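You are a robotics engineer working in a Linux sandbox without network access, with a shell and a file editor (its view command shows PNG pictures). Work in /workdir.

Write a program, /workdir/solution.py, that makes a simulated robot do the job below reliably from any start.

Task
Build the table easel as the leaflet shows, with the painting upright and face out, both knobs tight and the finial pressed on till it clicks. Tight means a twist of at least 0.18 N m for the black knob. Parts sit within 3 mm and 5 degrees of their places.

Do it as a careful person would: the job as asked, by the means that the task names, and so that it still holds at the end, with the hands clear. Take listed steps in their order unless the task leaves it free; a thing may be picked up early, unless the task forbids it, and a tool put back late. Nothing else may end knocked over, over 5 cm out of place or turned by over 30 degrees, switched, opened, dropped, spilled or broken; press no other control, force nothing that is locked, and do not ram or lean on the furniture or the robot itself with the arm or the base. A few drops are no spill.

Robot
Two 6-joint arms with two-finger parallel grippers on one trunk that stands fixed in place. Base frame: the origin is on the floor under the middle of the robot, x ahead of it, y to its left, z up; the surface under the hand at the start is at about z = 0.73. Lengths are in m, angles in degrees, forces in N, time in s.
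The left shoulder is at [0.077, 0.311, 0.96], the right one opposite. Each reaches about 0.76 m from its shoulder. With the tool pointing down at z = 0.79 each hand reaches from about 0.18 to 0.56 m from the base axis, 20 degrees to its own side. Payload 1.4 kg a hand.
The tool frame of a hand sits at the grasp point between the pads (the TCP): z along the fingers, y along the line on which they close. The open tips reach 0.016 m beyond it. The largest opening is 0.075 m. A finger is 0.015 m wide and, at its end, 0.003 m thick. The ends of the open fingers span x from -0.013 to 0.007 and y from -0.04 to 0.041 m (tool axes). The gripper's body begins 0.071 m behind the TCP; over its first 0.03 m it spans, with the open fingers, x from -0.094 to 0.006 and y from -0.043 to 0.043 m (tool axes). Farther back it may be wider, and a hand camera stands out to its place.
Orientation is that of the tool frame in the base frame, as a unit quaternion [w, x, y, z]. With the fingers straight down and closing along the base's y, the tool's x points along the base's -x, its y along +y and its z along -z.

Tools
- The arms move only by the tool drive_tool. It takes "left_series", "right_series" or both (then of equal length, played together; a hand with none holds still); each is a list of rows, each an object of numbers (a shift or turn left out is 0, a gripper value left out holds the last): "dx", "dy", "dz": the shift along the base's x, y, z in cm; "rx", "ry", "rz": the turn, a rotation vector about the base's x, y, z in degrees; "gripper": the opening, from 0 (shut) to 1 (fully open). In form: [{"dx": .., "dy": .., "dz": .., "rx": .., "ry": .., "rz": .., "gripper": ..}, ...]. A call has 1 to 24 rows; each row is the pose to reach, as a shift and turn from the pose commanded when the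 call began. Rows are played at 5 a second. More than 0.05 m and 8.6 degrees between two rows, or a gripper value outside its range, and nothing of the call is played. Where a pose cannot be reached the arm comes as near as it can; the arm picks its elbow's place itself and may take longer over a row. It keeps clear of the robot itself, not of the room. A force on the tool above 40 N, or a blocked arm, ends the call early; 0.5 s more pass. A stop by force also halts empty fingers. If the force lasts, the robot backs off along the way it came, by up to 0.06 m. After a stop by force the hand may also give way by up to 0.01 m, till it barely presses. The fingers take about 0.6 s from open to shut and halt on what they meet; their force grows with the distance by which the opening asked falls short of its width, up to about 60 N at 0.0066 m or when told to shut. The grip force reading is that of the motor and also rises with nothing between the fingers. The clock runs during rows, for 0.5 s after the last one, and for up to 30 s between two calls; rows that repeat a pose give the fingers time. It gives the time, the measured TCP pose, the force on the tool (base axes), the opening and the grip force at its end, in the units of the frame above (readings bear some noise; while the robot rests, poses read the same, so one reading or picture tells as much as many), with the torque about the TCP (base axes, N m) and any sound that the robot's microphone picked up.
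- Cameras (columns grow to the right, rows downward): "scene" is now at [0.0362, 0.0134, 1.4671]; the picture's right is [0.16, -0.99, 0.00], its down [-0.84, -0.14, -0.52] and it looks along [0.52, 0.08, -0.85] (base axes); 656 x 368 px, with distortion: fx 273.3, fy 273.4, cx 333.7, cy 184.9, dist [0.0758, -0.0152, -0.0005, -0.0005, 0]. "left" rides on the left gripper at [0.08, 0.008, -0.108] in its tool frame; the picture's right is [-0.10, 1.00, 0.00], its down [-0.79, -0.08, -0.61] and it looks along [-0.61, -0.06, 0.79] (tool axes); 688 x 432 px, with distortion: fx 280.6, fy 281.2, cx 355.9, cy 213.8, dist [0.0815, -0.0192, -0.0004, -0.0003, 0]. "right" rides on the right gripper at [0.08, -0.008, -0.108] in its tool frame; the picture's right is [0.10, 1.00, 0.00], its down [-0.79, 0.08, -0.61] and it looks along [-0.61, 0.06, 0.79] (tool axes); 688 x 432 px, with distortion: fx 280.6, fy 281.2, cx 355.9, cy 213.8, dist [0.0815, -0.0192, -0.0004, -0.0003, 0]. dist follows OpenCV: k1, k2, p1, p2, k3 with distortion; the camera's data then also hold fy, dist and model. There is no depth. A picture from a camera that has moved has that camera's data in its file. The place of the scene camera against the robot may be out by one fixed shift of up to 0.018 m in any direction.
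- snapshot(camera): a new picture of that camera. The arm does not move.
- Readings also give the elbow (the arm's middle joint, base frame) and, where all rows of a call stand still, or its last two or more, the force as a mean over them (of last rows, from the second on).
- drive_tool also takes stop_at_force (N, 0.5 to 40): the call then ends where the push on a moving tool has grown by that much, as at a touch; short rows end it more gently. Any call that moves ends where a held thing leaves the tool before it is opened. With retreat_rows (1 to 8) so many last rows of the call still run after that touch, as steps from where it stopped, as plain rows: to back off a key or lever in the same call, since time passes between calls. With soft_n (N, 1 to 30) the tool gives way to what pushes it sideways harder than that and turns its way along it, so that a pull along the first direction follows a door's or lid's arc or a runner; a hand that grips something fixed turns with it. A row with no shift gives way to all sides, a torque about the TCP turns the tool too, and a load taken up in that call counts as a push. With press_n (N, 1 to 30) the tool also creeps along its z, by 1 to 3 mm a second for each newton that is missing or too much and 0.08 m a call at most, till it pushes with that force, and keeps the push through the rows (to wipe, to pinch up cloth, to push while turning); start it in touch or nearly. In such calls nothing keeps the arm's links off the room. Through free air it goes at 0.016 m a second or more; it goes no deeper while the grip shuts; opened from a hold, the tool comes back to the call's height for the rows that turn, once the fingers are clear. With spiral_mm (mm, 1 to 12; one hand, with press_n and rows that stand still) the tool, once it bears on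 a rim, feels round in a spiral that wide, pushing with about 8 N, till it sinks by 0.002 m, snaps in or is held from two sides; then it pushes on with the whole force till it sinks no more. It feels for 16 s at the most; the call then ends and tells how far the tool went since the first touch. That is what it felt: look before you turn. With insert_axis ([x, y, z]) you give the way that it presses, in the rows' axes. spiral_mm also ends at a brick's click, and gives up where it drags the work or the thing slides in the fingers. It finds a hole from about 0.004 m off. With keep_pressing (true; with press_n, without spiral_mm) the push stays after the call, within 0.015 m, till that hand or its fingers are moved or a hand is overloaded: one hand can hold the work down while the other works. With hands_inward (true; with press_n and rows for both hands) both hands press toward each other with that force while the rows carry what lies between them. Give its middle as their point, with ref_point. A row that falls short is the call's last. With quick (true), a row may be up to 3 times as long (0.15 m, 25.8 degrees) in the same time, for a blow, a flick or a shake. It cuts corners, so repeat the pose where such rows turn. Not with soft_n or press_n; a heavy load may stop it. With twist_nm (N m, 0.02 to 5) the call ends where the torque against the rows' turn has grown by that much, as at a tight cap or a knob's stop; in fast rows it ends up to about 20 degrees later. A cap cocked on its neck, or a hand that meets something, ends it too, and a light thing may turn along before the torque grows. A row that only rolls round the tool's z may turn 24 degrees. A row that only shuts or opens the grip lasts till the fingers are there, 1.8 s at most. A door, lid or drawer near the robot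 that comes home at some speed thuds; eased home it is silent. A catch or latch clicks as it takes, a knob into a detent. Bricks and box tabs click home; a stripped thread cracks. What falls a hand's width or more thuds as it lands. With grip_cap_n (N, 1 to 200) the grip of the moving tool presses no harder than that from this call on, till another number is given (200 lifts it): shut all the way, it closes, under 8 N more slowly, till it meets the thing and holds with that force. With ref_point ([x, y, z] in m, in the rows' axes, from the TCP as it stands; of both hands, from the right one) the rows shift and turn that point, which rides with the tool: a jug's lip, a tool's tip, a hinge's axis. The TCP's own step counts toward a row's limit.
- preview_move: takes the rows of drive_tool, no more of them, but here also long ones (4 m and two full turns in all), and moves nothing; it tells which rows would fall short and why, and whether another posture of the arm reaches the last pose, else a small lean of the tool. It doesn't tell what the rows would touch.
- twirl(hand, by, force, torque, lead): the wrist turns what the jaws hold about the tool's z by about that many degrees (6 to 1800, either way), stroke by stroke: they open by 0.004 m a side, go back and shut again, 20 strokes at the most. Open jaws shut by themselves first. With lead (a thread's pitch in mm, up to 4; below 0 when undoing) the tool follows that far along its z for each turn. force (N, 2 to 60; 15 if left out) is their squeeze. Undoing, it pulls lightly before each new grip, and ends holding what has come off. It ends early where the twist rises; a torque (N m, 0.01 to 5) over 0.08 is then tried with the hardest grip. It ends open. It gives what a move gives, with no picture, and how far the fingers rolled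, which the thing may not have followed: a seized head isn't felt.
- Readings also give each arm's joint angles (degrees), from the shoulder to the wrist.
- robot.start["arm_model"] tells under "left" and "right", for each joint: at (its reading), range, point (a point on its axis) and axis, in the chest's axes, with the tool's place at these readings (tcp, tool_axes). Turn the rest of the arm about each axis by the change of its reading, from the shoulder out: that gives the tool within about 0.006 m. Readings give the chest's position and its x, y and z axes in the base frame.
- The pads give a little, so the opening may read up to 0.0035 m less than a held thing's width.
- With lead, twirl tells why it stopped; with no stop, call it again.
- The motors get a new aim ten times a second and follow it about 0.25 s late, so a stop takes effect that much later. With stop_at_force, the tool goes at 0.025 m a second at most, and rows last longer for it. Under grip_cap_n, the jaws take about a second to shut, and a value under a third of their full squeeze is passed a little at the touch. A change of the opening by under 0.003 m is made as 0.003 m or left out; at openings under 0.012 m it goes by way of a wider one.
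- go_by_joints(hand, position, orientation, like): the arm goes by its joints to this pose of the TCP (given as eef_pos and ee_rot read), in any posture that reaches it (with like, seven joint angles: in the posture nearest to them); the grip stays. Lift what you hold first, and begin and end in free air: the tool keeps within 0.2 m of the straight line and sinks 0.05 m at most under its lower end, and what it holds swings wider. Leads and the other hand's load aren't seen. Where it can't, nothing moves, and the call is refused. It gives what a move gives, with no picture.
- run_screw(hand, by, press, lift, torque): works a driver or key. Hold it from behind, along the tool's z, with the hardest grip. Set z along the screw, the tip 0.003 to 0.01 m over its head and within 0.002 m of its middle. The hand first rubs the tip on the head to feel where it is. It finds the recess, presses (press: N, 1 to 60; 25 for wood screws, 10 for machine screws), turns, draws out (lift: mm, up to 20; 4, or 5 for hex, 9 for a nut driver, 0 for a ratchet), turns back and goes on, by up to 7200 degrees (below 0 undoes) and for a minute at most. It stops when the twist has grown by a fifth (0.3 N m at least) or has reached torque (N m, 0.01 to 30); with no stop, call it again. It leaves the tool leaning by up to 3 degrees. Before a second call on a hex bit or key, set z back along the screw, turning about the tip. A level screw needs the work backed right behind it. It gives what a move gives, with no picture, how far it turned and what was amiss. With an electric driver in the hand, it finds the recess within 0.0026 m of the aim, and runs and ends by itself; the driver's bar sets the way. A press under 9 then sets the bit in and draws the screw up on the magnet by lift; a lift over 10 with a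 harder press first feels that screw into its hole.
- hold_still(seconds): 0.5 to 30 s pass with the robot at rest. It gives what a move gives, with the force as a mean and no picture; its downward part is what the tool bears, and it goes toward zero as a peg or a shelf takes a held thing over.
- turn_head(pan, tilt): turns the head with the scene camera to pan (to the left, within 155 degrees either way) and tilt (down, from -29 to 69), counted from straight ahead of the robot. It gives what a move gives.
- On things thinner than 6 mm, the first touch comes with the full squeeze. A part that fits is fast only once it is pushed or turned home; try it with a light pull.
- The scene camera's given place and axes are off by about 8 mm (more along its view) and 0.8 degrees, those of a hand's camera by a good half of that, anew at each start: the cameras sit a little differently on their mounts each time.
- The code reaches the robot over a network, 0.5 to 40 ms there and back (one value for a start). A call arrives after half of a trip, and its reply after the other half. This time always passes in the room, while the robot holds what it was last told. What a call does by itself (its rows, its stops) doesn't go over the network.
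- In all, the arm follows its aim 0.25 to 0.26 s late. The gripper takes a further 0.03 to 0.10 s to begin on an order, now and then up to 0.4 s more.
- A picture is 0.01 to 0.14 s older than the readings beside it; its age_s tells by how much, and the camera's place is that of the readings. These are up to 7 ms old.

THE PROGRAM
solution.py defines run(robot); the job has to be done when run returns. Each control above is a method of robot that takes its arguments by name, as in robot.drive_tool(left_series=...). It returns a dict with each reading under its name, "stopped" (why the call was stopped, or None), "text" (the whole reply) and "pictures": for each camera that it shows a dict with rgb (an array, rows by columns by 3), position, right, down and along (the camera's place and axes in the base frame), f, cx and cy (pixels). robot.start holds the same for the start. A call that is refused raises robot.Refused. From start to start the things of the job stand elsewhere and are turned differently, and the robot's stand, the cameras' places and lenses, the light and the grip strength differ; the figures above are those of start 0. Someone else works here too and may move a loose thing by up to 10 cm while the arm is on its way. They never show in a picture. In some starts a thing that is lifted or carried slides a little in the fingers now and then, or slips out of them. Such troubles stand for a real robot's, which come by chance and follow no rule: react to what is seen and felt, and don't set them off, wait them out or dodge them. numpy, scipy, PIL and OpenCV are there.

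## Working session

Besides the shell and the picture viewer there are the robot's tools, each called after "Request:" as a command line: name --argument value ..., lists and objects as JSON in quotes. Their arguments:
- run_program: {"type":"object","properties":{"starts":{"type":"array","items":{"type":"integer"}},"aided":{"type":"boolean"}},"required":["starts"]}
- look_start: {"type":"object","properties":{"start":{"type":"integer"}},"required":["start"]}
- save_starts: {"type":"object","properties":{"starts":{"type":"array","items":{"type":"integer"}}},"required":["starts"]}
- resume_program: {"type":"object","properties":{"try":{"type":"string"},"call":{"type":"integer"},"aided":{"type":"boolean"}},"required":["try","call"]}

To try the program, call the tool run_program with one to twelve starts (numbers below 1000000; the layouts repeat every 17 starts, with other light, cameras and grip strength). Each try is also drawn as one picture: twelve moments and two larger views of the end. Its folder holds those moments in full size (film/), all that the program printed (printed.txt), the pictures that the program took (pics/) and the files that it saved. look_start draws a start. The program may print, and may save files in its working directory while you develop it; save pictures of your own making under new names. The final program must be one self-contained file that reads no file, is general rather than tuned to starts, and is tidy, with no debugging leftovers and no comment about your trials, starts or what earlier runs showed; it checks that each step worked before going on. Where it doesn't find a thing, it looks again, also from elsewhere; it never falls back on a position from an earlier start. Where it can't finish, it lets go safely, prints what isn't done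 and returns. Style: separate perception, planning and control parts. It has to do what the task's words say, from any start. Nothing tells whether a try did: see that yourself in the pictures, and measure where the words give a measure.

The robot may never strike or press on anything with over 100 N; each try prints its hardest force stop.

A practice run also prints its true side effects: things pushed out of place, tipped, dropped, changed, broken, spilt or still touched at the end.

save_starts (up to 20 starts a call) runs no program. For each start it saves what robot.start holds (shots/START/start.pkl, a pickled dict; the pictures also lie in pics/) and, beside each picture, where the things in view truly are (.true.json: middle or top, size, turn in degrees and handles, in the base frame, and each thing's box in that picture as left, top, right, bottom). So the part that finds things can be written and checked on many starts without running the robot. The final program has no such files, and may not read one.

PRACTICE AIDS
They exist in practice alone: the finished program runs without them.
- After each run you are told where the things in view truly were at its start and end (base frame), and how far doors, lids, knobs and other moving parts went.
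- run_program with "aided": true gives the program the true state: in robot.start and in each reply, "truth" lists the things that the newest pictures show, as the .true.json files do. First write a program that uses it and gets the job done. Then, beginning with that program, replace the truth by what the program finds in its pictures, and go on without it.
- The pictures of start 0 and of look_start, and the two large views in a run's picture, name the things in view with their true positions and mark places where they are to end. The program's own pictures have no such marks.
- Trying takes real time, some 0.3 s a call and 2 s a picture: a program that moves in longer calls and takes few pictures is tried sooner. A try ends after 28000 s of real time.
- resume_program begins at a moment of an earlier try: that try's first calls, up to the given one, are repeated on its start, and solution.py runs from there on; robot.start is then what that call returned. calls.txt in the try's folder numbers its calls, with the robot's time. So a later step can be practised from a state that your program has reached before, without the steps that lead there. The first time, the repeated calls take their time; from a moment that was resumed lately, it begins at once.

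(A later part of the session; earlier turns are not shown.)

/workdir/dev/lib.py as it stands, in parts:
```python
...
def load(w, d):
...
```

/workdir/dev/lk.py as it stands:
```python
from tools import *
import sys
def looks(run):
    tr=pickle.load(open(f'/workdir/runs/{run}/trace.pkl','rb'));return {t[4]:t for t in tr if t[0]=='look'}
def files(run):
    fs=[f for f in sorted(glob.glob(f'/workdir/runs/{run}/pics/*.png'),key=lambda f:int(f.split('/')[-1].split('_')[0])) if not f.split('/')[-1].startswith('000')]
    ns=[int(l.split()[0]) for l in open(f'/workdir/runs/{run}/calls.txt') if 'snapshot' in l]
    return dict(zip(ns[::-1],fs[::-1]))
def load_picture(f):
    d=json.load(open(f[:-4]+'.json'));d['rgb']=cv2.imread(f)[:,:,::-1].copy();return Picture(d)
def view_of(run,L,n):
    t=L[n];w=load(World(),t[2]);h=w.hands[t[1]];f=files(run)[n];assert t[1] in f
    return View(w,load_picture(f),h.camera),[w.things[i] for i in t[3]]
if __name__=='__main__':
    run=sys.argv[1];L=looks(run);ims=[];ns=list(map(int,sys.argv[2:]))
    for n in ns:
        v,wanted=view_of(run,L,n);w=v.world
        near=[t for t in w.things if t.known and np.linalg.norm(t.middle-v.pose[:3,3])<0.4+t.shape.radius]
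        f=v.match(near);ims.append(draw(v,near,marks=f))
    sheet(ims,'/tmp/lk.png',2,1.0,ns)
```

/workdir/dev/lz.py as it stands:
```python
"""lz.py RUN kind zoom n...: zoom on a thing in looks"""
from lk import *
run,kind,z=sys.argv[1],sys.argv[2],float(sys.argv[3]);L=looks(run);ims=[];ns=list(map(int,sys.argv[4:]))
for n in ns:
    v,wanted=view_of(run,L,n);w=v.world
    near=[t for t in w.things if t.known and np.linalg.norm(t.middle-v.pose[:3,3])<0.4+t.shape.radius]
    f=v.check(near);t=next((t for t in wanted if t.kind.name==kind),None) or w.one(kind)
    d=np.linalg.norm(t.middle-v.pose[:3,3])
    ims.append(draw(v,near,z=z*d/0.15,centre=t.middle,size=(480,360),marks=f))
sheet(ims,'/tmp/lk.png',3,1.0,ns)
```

View /tmp/lk.png

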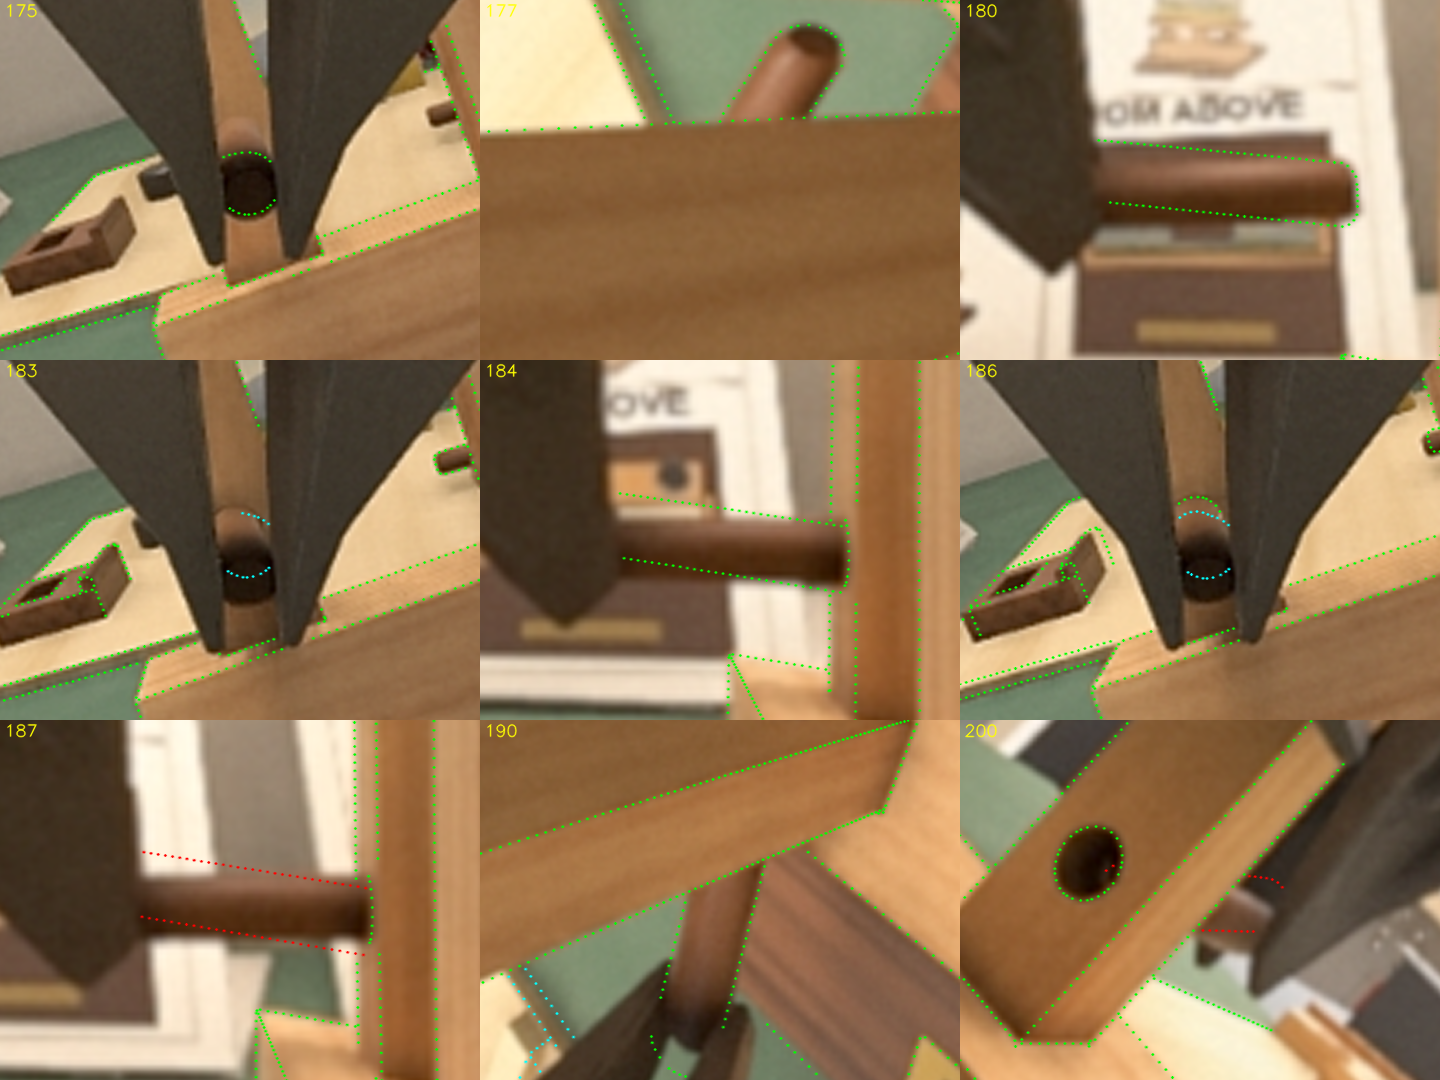

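```bash
cd /workdir/dev && awk '/STEP left peg/,0' ../runs/019_start1/printed.txt | grep " look" | cut -c1-170 | head -24; N=$(awk '/holding left peg/,0' ../runs/019_start1/printed.txt | grep "look right" | sed 's/.*#\([0-9]*\).*/\1/' | head -6); python lz.py 019_start1 peg 3 $N
```

```text
 364.0   look left #194 12 bad: [] [('peg', True, '[1.0 -1.5 -0.3|0.3 0.1 -0.2]')]
 365.9   look left #196 11 bad: [] [('peg', True, '[-0.6 0.2 0.2|0.1 -0.1 0.1]')]
 372.7   look left #201 10 bad: [] [('peg', None, '[-0.0 -0.0 -0.0|0.0 0.0 -0.0]')]
 382.9   look left #205 6 bad: [] [('peg', True, '[0.5 -1.4 0.1|0.7 0.4 -0.0]'), ('upright', True, '[0.8 0.7 0.6|0.1 -0.0 -0.2]')]
 388.1   look right #207 6 bad: [] [('peg', True, '[-0.5 0.9 0.6|0.2 -0.0 -0.1]'), ('upright', True, '[-0.4 0.2 -0.8|0.1 -0.1 -0.1]')]
 392.2   look left #210 6 bad: [] [('peg', None, '[0.0 0.0 0.2|0.0 0.0 -0.0]'), ('upright', True, '[0.1 1.0 0.4|0.1 0.0 -0.1]')]
 397.1   look right #212 6 bad: [] [('peg', None, '[0.3 1.4 -0.0|0.1 -0.1 -0.1]'), ('upright', True, '[0.3 0.0 -1.3|0.1 -0.1 0.1]')]
 403.1   look left #216 6 bad: [] [('peg', None, '[-0.0 0.0 0.0|-0.0 -0.0 -0.0]'), ('upright', True, '[0.1 0.5 0.1|0.0 -0.0 0.0]')]
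 403.1   look right #217 6 bad: [] [('peg', None, '[0.2 0.5 -0.2|0.0 -0.0 -0.0]'), ('upright', True, '[0.2 -0.2 -0.5|0.0 -0.1 0.0]')]
 405.6   look left #219 6 bad: [] [('peg', None, '[0.0 -0.0 0.0|0.0 0.0 0.0]'), ('upright', True, '[0.3 0.6 0.2|0.1 0.0 -0.2]')]
 405.6   look right #220 6 bad: [] [('peg', None, '[-0.1 0.2 -0.0|0.0 -0.0 -0.0]'), ('upright', True, '[-0.1 -0.1 -0.2|0.0 -0.0 0.0]')]
 411.6   look left #224 7 bad: [] [('peg', None, '[0.0 -0.0 -0.0|0.0 0.0 -0.0]'), ('upright', True, '[0.2 0.5 0.3|0.0 0.0 -0.2]')]
 411.6   look right #225 6 bad: [] [('peg', None, '[0.1 0.1 -0.1|0.0 -0.0 -0.0]'), ('upright', True, '[0.1 -0.2 -0.1|-0.0 -0.0 0.1]')]
 414.0   look left #227 7 bad: [] [('peg', None, '[0.0 -0.0 -0.0|0.0 0.0 -0.0]'), ('upright', True, '[-2.7 14.4 2.5|0.3 0.6 -4.0]')]
 414.0   look right #228 6 bad: [] [('peg', None, '[1.6 -0.2 1.4|0.0 0.2 0.0]'), ('upright', True, '[1.6 1.5 0.2|0.0 0.0 -0.2]')]
 417.9   look left #230 7 bad: [] [('peg', None, '[-0.0 0.0 0.1|-0.0 -0.0 0.0]'), ('upright', True, '[-1.1 1.3 0.1|-0.1 0.3 -0.2]')]
 417.9   look right #231 6 bad: [] [('peg', None, '[-0.2 0.0 0.0|-0.0 0.1 0.0]'), ('upright', True, '[-0.2 0.2 -0.0|0.0 0.0 -0.2]')]
 421.0   look right #233 7 bad: [] [('peg', True, '[-0.9 -2.1 0.9|1.3 0.3 0.2]'), ('upright', True, '[-1.3 0.6 0.6|0.0 0.1 -0.1]')]
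 424.2   look left #235 7 bad: [] [('peg', None, '[-0.0 0.1 -0.0|-0.0 -0.0 -0.0]'), ('upright', True, '[-2.9 13.6 2.6|0.1 0.5 -3.9]')]
 424.2   look right #236 7 bad: [] [('peg', True, '[1.4 -0.5 0.6|0.6 0.5 0.1]'), ('upright', True, '[1.3 0.8 0.2|-0.0 0.1 -0.4]')]
 430.7   look right #238 5 bad: [] [('peg', None, '[-0.2 -0.3 0.2|-0.1 -0.1 0.0]'), ('upright', True, '[-0.3 0.0 0.2|-0.1 -0.0 0.1]')]
 433.8   look left #240 7 bad: [] [('peg', None, '[-0.0 0.1 0.1|-0.0 -0.0 -0.0]'), ('upright', True, '[-0.4 1.2 0.1|0.0 0.1 -0.1]')]
 433.8   look right #241 5 bad: [] [('peg', None, '[-0.0 0.2 0.1|0.0 -0.0 -0.0]'), ('upright', True, '[-0.0 0.0 -0.2|0.0 -0.0 0.1]')]
 436.9   look left #243 7 bad: [] [('peg', None, '[0.0 0.1 -0.0|-0.0 0.0 -0.0]'), ('upright', True, '[0.3 0.2 -0.2|-0.0 -0.0 -0.0]')]
```

View /tmp/lk.png

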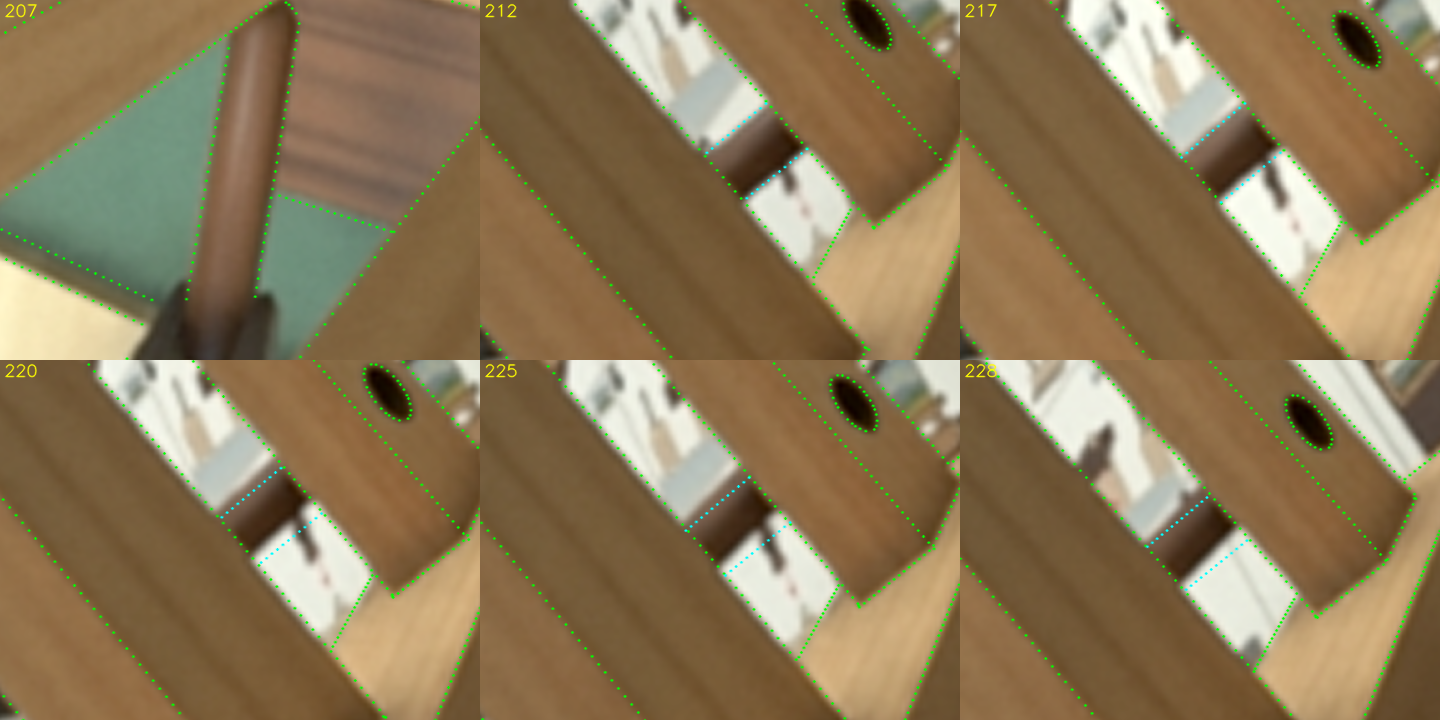

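```bash
cd /workdir && ls runs/019_start6 | grep -v "^cp" ; grep -c SOUND runs/019_start6/printed.txt; grep SOUND runs/019_start6/printed.txt | cut -c1-200 | head; awk '/STEP right knob/,0' runs/019_start6/printed.txt | grep -v "look\|outlook" | cut -c1-175 | sed -n '1,14p;58,120p'
```

```text
calls.txt
film
film.png
pics
printed.txt
solution.py
trace.pkl
0
1243.6 STEP right knob
1243.6  route knob 3.3 right goal [ 5. -1. 20.] [-0.37  0.1  -0.92] [-0.26 -0.97 -0.  ] [ 0.35 -0.    0.98]
1258.5   reach [-0.6 -1.5 -0.2|0.2 -0.1 0.2]
1260.0   reach [-0.3 -0.5 0.7|-0.1 0.0 0.1]
1261.0   grip 0.0261 0.028 57.7
1263.1  route knob 1.9 right goal [ 4. -1. 20.] [-0.37  0.1  -0.92] [-0.26 -0.97  0.  ] [ 0.35 -0.    0.98]
1263.1 CHECKPOINT 701 holding right knob
1271.9   move to 20.0: height 19.0 off [[-0.4, -0.2, 0.0]] rot [-0. -0.  0.] sd 1.26 F [9.5, 4.2, 5.2]
1271.9   seen height 19.2 off [[-1.2, -0.9, 0.0]] rot [ 0.2  0.2 -0.1] sd 0.88 F [9.5, 4.2, 5.2]
1276.9   seen height 19.1 off [[-1.2, -1.1, 0.0]] rot [-0.   0.1 -0.1] sd 0.40 F [10.2, 4.6, 4.3]
1278.8   move to 14.0: height 14.0 off [[0.3, 0.6, -0.0]] rot [ 0.   0.  -0.1] sd 0.53 F [11.2, 6.2, 5.6]
1280.7   move to 4.0: height 7.9 off [[1.0, 1.3, -0.0]] rot [ 0.1 -0.2 -0.1] sd 0.62 F [10.6, 3.6, 5.7]
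1280.7   seen height 8.2 off [[1.0, 1.8, -0.0]] rot [ 0.3 -0.2  0. ] sd 0.40 F [10.6, 3.6, 5.7]
1280.7 CHECKPOINT 711 knob on stud
1399.5   truth black knob [ 63.5   3.  221.6] 3.0 11
1399.5   truth black knob [-66.7   1.1 221.3] -160.0 11
1406.6   stroke [-0.3 -0.3 0.7|-0.1 0.3 0.1] T -0.08051108010797642 F [-11.0, -4.2, -5.4] 0.0396
1413.5   stroke [-0.6 -0.4 1.9|-0.4 0.3 0.3] T 0.169976645219572 F [-5.9, -9.2, 0.0] 0.026
1413.5   stroke 9 height 3.4 off [[-0.4, 0.6, -0.0]] rot [  -0.1   -0.4 -113.7] sd 1.38 F [-5.9, -9.2, 0.0]
1413.5   truth black knob [ 64.7   3.8 221.7] -111.0 11
1413.5   truth black knob [-66.5   2.1 221.4] -160.0 11
1420.8   stroke [-0.1 -0.5 0.4|0.0 0.2 0.0] T -0.13146061265045594 F [-8.8, -3.8, -5.3] 0.04
1427.8   stroke [-0.7 -0.3 1.7|-0.6 0.2 0.5] T 0.166391101346848 F [-6.4, -8.2, 0.0] 0.0267
1427.8   stroke 10 height 3.1 off [[-0.2, 0.5, -0.0]] rot [  -0.2   -0.5 -113.5] sd 1.38 F [-6.4, -8.2, 0.0]
1427.8   truth black knob [ 64.5   3.  220.6] 136.0 11
1427.8   truth black knob [-66.5   2.1 221.4] -160.0 11
1434.8   stroke [0.3 0.5 0.9|0.0 0.2 -0.2] T -0.10672198955866799 F [-10.6, -4.0, -5.5] 0.0396
1441.8   stroke [-0.4 -0.0 2.7|-0.4 -0.2 0.6] T 0.17345117494894463 F [-4.7, -7.1, 0.0] 0.0263
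1441.8   stroke 11 height 2.9 off [[0.4, 0.4, -0.0]] rot [  -0.2   -1.  -113.4] sd 1.42 F [-4.7, -7.1, 0.0]
1441.8   truth black knob [ 64.7   4.  220.7] 22.0 11
1441.8   truth black knob [-66.7   1.1 221.3] -160.0 11
1448.8   stroke [-0.3 -0.9 0.7|-0.2 0.2 0.1] T -0.09319267440826672 F [-11.3, -4.3, -6.0] 0.0403
1455.8   stroke [-0.6 -0.1 1.7|-0.7 0.0 0.4] T 0.14022947791354667 F [-5.9, -7.4, -0.6] 0.0267
1455.8   stroke 12 height 2.4 off [[0.0, 0.5, -0.0]] rot [  -0.5   -0.4 -113.6] sd 1.36 F [-5.9, -7.4, -0.6]
1455.8   truth black knob [ 65.7   3.8 220.7] -92.0 11
1455.8   truth black knob [-66.5   2.1 221.4] -160.0 11
1462.9   stroke [-0.3 0.2 0.3|-0.2 0.5 0.1] T -0.02184037426046346 F [-10.2, -2.9, -4.5] 0.0396
1470.2   stroke [-0.4 0.1 1.7|-0.3 -0.2 0.3] T 0.17892924001276794 F [-5.9, -8.2, 0.0] 0.0263
1470.2   stroke 13 height 2.1 off [[0.0, 0.2, -0.0]] rot [  -0.5   -0.9 -113.5] sd 1.37 F [-5.9, -8.2, 0.0]
1470.2   truth black knob [ 64.5   3.2 219.6] 155.0 11
1470.2   truth black knob [-66.5   2.1 221.4] -160.0 11
1477.3   stroke [-0.9 -0.4 -0.9|0.0 0.2 0.0] T -0.07133208101533937 F [-11.3, -4.3, -6.2] 0.0402
1484.2   stroke [-0.9 -0.3 1.0|-0.4 0.1 0.6] T 0.16263518453787912 F [-6.3, -8.3, -0.1] 0.0267
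1484.2   stroke 14 height 1.6 off [[-0.2, 0.8, -0.0]] rot [  -0.6   -0.2 -113.5] sd 1.35 F [-6.3, -8.3, -0.1]
1484.2   truth black knob [ 64.7   4.1 219.8] 41.0 11
1484.2   truth black knob [-66.5   2.1 221.4] -160.0 11
1491.3   stroke [-0.6 -1.0 0.4|-0.0 0.2 0.2] T -0.06598250102987474 F [-10.5, -3.3, -6.1] 0.0396
1498.3   stroke [-0.8 -0.3 1.8|-0.3 0.1 0.4] T 0.17710831683979672 F [-6.6, -8.7, 0.0] 0.026
1498.3   stroke 15 height 1.3 off [[-0.2, 0.7, -0.0]] rot [  -0.5   -0.5 -113.6] sd 1.34 F [-6.6, -8.7, 0.0]
1498.3   truth black knob [ 64.7   4.1 219.8] -73.0 11
1498.3   truth black knob [-66.5   2.1 221.4] -160.0 11
1505.3   stroke [-1.4 -0.1 -0.2|-0.0 0.4 0.0] T -0.09206802053708234 F [-8.6, -2.5, -3.4] 0.04
1512.3   stroke [-1.1 0.1 1.4|-0.3 0.2 0.7] T 0.19978985291216558 F [-4.5, -7.1, 0.6] 0.0263
1512.3   stroke 16 height 1.0 off [[0.3, 0.6, -0.0]] rot [  -0.4   -0.4 -113.4] sd 1.33 F [-4.5, -7.1, 0.6]
1512.3   truth black knob [ 64.7   4.3 218.8] 174.0 11
1512.3   truth black knob [-66.7   1.1 221.3] -160.0 11
1519.1   stroke [0.4 0.8 -0.6|0.2 0.1 0.2] T -0.1313996161401078 F [-10.1, -3.8, -5.4] 0.0403
1526.1   stroke [0.1 1.2 0.8|-0.0 -0.2 0.3] T 0.203895962851635 F [-5.5, -8.0, 0.1] 0.0264
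1526.1   stroke 17 height 0.8 off [[0.6, -0.0, -0.0]] rot [  -0.5   -0.9 -113.5] sd 1.32 F [-5.5, -8.0, 0.1]
1526.1   truth black knob [ 64.5   3.3 218.6] 59.0 11
1526.1   truth black knob [-66.5   2.1 221.4] -160.0 11
1533.3   stroke [-0.5 -0.8 0.5|-0.1 0.2 0.1] T -0.06327593184723473 F [-10.6, -4.2, -5.8] 0.0404
1540.2   stroke [-0.3 -1.0 2.0|-0.6 -0.0 0.5] T 0.14829590035652518 F [-5.2, -8.1, -0.5] 0.0263
1540.2   stroke 18 height 0.5 off [[-0.6, 0.6, -0.0]] rot [  -0.4   -0.5 -113.6] sd 1.32 F [-5.2, -8.1, -0.5]
1540.2   truth black knob [ 64.5   3.3 218.6] -54.0 11
1540.2   truth black knob [-66.7   1.1 221.3] -160.0 11
1547.3   stroke [-0.5 -0.2 0.6|0.0 0.1 0.1] T -0.0801063617606532 F [-9.7, -3.4, -4.7] 0.0402
1554.2   stroke [1.5 2.5 1.9|0.0 0.4 3.4] T 0.6282310035692652 F [-5.2, -8.7, -5.1] 0.0257
1554.2   stroke 19 height 0.6 off [[1.7, -0.3, -0.0]] rot [   0.2   -0.3 -110. ] sd 2.76 F [-5.2, -8.7, -5.1]
1554.2   truth black knob [ 66.1   1.  218.2] -162.0 10
1554.2   truth black knob [-65.5   1.8 221.4] -160.0 11
1561.5   stroke [0.2 -0.2 0.4|-0.0 0.3 -0.0] T -0.0802716470225057 F [-10.7, -2.7, -6.3] 0.0398
1568.4   stroke [15.8 -4.4 -1.6|-0.6 -2.1 3.5] T 0.7366441672340628 F [-3.1, -7.0, -2.8] 0.0257
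1568.4   stroke 20 height -0.9 off [[-20.4, -11.9, 0.0]] rot [  -2.5   -0.9 -107.4] sd 4.80 F [-3.1, -7.0, -2.8]
1576.7   stroke [-0.5 0.7 -0.0|-0.0 -0.2 -0.1] T -0.094144082647829 F [-9.8, -4.0, -5.6] 0.0399
1583.6   stroke [-0.4 -0.3 0.0|-0.1 -0.2 -0.1] T 0.10439661554403516 F [-5.2, -9.6, -5.7] 0.0
1583.6   stroke 21 height -2.6 off [[-0.3, -0.8, 0.0]] rot [  -0.4    0.  -114.8] sd 4.49 F [-5.2, -9.6, -5.7]
```

```bash
cd /workdir && awk '/STEP left knob/,0' runs/019_start6/printed.txt | grep -v "look\|outlook\|truth" | cut -c1-150 | sed -n '5,20p'; awk '/STEP right knob/,0' runs/019_start6/printed.txt | grep -v "look\|outlook\|truth" | cut -c1-150 | sed -n '15,22p'; cat dev/src/e_colours.py; grep -h -B3 -A3 "MISSING" runs/*/printed.txt | cut -c1-220 | head -50; python - <<'E'
import pickle
s=pickle.load(open('/workdir/shots/0/start.pkl','rb'));print(list(s));print(s.get('text'))
E
```

```text
 892.1  route knob 2.3 right goal [-6.  3. 20.] [ 0.61 -0.36 -0.71] [ 0.5   0.87 -0.  ] [0.48 0.03 0.98]
 892.1 CHECKPOINT 527 holding left knob
 898.7   move to 20.0: height 20.4 off [[-0.3, -0.4, 0.0]] rot [-0.2  0.3  0.1] sd 1.29 F [15.4, 4.4, 5.3]
 898.7   seen height 20.3 off [[-0.1, -1.6, 0.0]] rot [-0.4  0.4  0.2] sd 0.87 F [15.4, 4.4, 5.3]
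 902.6   seen height 20.1 off [[-0.7, -2.4, 0.0]] rot [-0.6  0.5  0.3] sd 0.29 F [15.9, 4.4, 6.0]
 904.4   move to 14.0: height 17.8 off [[-0.0, -1.7, 0.0]] rot [-0.4  0.2  0.2] sd 0.36 F [11.0, 2.4, 4.4]
 906.4   move to 4.0: height 6.3 off [[1.7, -0.7, 0.0]] rot [-0.5 -0.2 -0.2] sd 0.61 F [15.8, 3.4, 6.0]
 906.4   seen height 6.7 off [[0.8, -0.0, -0.0]] rot [-0.4 -0.1 -0.1] sd 0.30 F [15.8, 3.4, 6.0]
 906.4 CHECKPOINT 536 knob on stud
 906.4 spins [  0. -84.] tilt 45.16511205933907
 911.3   stroke [1.0 -0.7 1.4|-0.6 -0.1 0.4] T 0.18808703196229073 F [-8.1, -9.9, -5.9] 0.0265
 911.3   stroke 0 height 6.2 off [[0.1, -0.3, 0.0]] rot [ -0.5  -0.3 -83.8] sd 0.75 F [-8.1, -9.9, -5.9]
 916.9   stroke [-1.1 -1.0 1.6|0.1 0.3 0.2] T -0.10897681264564844 F [-16.9, -3.0, -6.0] 0.0406
 922.3   stroke [-0.4 -0.8 3.1|-0.7 0.4 0.5] T 0.20070316608825758 F [-8.5, -9.7, -0.4] 0.0267
 922.3   stroke 1 height 6.1 off [[0.0, -0.0, 0.0]] rot [  0.1  -0.2 -83.4] sd 0.83 F [-8.5, -9.7, -0.4]
 928.0   stroke [-0.7 -0.9 0.9|-0.1 0.4 0.0] T -0.10818070292720905 F [-16.9, -4.0, -6.4] 0.0396
1280.7 spins [   0. -114.] tilt 22.487032838483
1287.1   stroke [0.7 0.4 -0.5|-0.2 -0.1 0.2] T 0.11161418377891692 F [-6.4, -8.9, -7.1] 0.0261
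1287.1   stroke 0 height 6.1 off [[-0.1, -0.3, 0.0]] rot [  -0.5   -0.5 -113.3] sd 0.88 F [-6.4, -8.9, -7.1]
1294.1   stroke [0.4 -0.1 -0.2|-0.2 0.1 -0.1] T -0.05338710480836066 F [-11.5, -4.7, -6.3] 0.04
1301.2   stroke [-1.1 -1.2 1.4|-0.5 -0.0 0.4] T 0.18713374574354244 F [-5.0, -7.5, -0.3] 0.0267
1301.2   stroke 1 height 5.8 off [[-0.7, 0.7, -0.0]] rot [  -0.7   -0.1 -113.9] sd 0.99 F [-5.0, -7.5, -0.3]
1308.2   stroke [0.1 -0.7 0.6|-0.1 0.1 0.0] T -0.06368883151719722 F [-11.4, -3.9, -6.1] 0.0396
1315.2   stroke [-0.8 -1.4 2.1|-0.4 -0.3 0.2] T 0.1499975498409759 F [-5.4, -8.8, 0.0] 0.0265
def colour_maps(rgb, white):
    return np.full((len(COLOURS),)+rgb.shape[:2], 0.6, np.float32)
 201.7   grip 0.0212 0.022 60.1
 203.8   look left #116 5 bad: [] [('upright', True, '[-0.1 0.8 -0.1|0.4 0.0 -0.0]')]
 203.8  route upright 3.6 left other hand [ -0.  -6. 101.] [-0.    0.99  0.12] [-1. -0. -0.] [ 0.27 -0.12  0.8 ]
 206.9 MISSING the upright slipped out of the fingers
 211.3 REFOUND {'name': 'easel upright', 'centre': [0.553, 0.263, 0.752], 'size': [0.022, 0.016, 0.25], 'yaw': -89.0, 'tilt': 90, 'foot_top_z': [0.744, 0.76]}
 211.3 STEP right upright
 211.3  route upright 3.9 left other hand [ -0.  -7. 101.] [0.   0.99 0.13] [-1.  0. -0.] [ 0.27 -0.12  0.8 ]
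--
  35.4     finial 3.2 right goal
  35.4  route base 0.8 right goal [ 7.  6. 37.] [-0.71 -0.12 -0.7 ] [-0.   -0.98  0.17] [0.42 0.   0.73]
  64.1   look right #21 2 bad: ['base', 'upright', 'tray'] [('base', False, '[0.1 1.4 1.5|0.3 0.1 -0.1]')]
  64.1 MISSING the base is not where it was
  69.3 REFOUND {'name': 'easel base', 'centre': [0.521, -0.011, 0.756], 'size': [0.2, 0.17, 0.051], 'yaw': -73.0, 'tilt': 0, 'foot_top_z': [0.73, 0.781]}
  69.3 STEP base
  69.3   site [ 0.3  -0.06] 168 28.1
--
 109.5   look right #40 2 bad: [] [('base', True, '[0.5 0.0 0.1|-0.1 -0.0 -0.1]')]
 113.0   reach [0.2 -0.0 -0.6|0.2 -0.0 0.0]
 113.9   grip 0.0418 0.042 55.0
 116.3 MISSING the base slipped out of the fingers
 122.0 REFOUND {'name': 'easel base', 'centre': [0.284, -0.183, 0.756], 'size': [0.2, 0.17, 0.051], 'yaw': -81.0, 'tilt': 0, 'foot_top_z': [0.73, 0.781]}
 122.0 STEP base
 122.8 resync [ 0.07  0.02  0.07 -0.04 -0.1  -0.04]
--
  38.4     finial 1.6 right goal
  38.4  route base 2.1 left table [-6.  6. 39.] [ 0.5  -0.15 -0.85] [-0.    0.98 -0.17] [0.29 0.04 0.73]
  70.4   look left #20 4 bad: ['base'] [('base', False, '[1.0 0.1 0.3|0.1 -0.1 0.0]')]
  70.4 MISSING the base is not where it was
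  74.7 REFOUND {'name': 'easel base', 'centre': [0.485, 0.115, 0.756], 'size': [0.2, 0.17, 0.051], 'yaw': 3.0, 'tilt': 0, 'foot_top_z': [0.73, 0.781]}
  74.7 STEP base
  74.7  route base 1.9 left table [-5.  5. 36.] [ 0.   -0.17 -0.98] [-0.    0.98 -0.17] [0.35 0.03 0.73]
--
 150.8   look left #72 7 bad: [] [('mast', True, '[0.1 0.3 -0.0|0.0 -0.1 0.0]')]
 150.8  route mast 0.2 left goal [  0.  -5. 103.] [0. 1. 0.] [-1.  0.  0.] [0.4  0.06 0.75]
 150.8 CHECKPOINT 72 holding mast
 153.6 MISSING the mast slipped out of the fingers
 157.9 REFOUND {'name': 'easel mast', 'centre': [0.482, 0.355, 0.752], 'size': [0.026, 0.016, 0.252], 'yaw': -98.0, 'tilt': 90, 'foot_top_z': [0.744, 0.76]}
 157.9 STEP mast
 158.6 resync [ 0.03  0.01 -0.01 -0.    0.    0.03]
--
1717.5 STEP finial
1717.5  route finial 1.7 right goal [-0. -4. 34.] [ 0.    0.5  -0.87] [1. 0. 0.] [0.4  0.01 0.98]
1729.5   look right #928 0 bad: ['board', 'base', 'upright', 'mast', 'upright', 'ledge', 'finial', 'holder', 'painting'] [('finial', False, '[0.0 -0.0 0.0|-0.0 0.0 0.0]')]
1729.5 MISSING the finial is not where it was
1735.7 REFOUND {'name': 'walnut finial', 'centre': [0.489, -0.261, 0.747], 'size': [0.024, 0.024, 0.037], 'yaw': 60.0, 'tilt': 81, 'foot_top_z': [0.729, 0.765]}
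1735.7 STEP finial
1735.7  route finial 1.8 right goal [-0. -4. 34.] [ 0.    0.5  -0.87] [1. 0. 0.] [0.4  0.01 0.98]
1740.1   look right #934 0 bad: ['board', 'finial'] [('finial', False, '[-0.0 0.0 0.0|0.0 0.0 0.0]')]
1740.1 MISSING the finial is not where it was
1745.0 REFOUND {'name': 'walnut finial', 'centre': [0.489, -0.261, 0.747], 'size': [0.024, 0.024, 0.037], 'yaw': 60.0, 'tilt': 81, 'foot_top_z': [0.729, 0.765]}
['stopped', 'text', 'clock', 'left_eef_pos', 'left_ee_rot', 'left_wrist_force', 'left_torque', 'left_grip_width', 'left_finger_force', 'left_joint angles', 'left_elbow', 'right_eef_pos', 'right_ee_rot', 'right_wrist_force', 'right_torque', 'right_grip_width', 'right_finger_force', 'right_joint angles', 'right_elbow', 'chest position', 'chest axes', 'head pan, tilt', 'pictures', 'arm_model']
clock: 0.0
left_eef_pos: [0.2667, 0.4576, 1.0055]
left_ee_rot: [-0.001, -0.006, 1.0, 0.003]
left_wrist_force: [1.1, 0.6, -0.2]
left_torque: [0.0, 0.02, -0.01]
left_grip_width: 0.075
left_finger_force: 0.0
left_joint angles: [-32.1, 5.4, 0.0, 93.2, 81.4, 90.3, -31.4]
left_elbow: [0.0979, 0.3241, 1.2231]
right_eef_pos: [0.3186, -0.5289, 0.956]
right_ee_rot: [0.0, 0.007, 1.0, -0.01]
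right_wrist_force: [0.4, 0.2, -0.3]
right_torque: [0.0, 0.0, -0.02]
right_grip_width: 0.075
right_finger_force: 0.1
right_joint angles: [-36.7, 23.3, 0.0, 81.9, 74.1, 90.9, -35.9]
right_elbow: [0.16, -0.374, 1.2021]
chest position: [-0.0001, -0.0001, 0.96]
chest axes: [[1.0, -0.0004, 0.0], [0.0004, 1.0, 0.0], [0.0, 0.0, 1.0]]
head pan, tilt: [9.3, 58.5]
```

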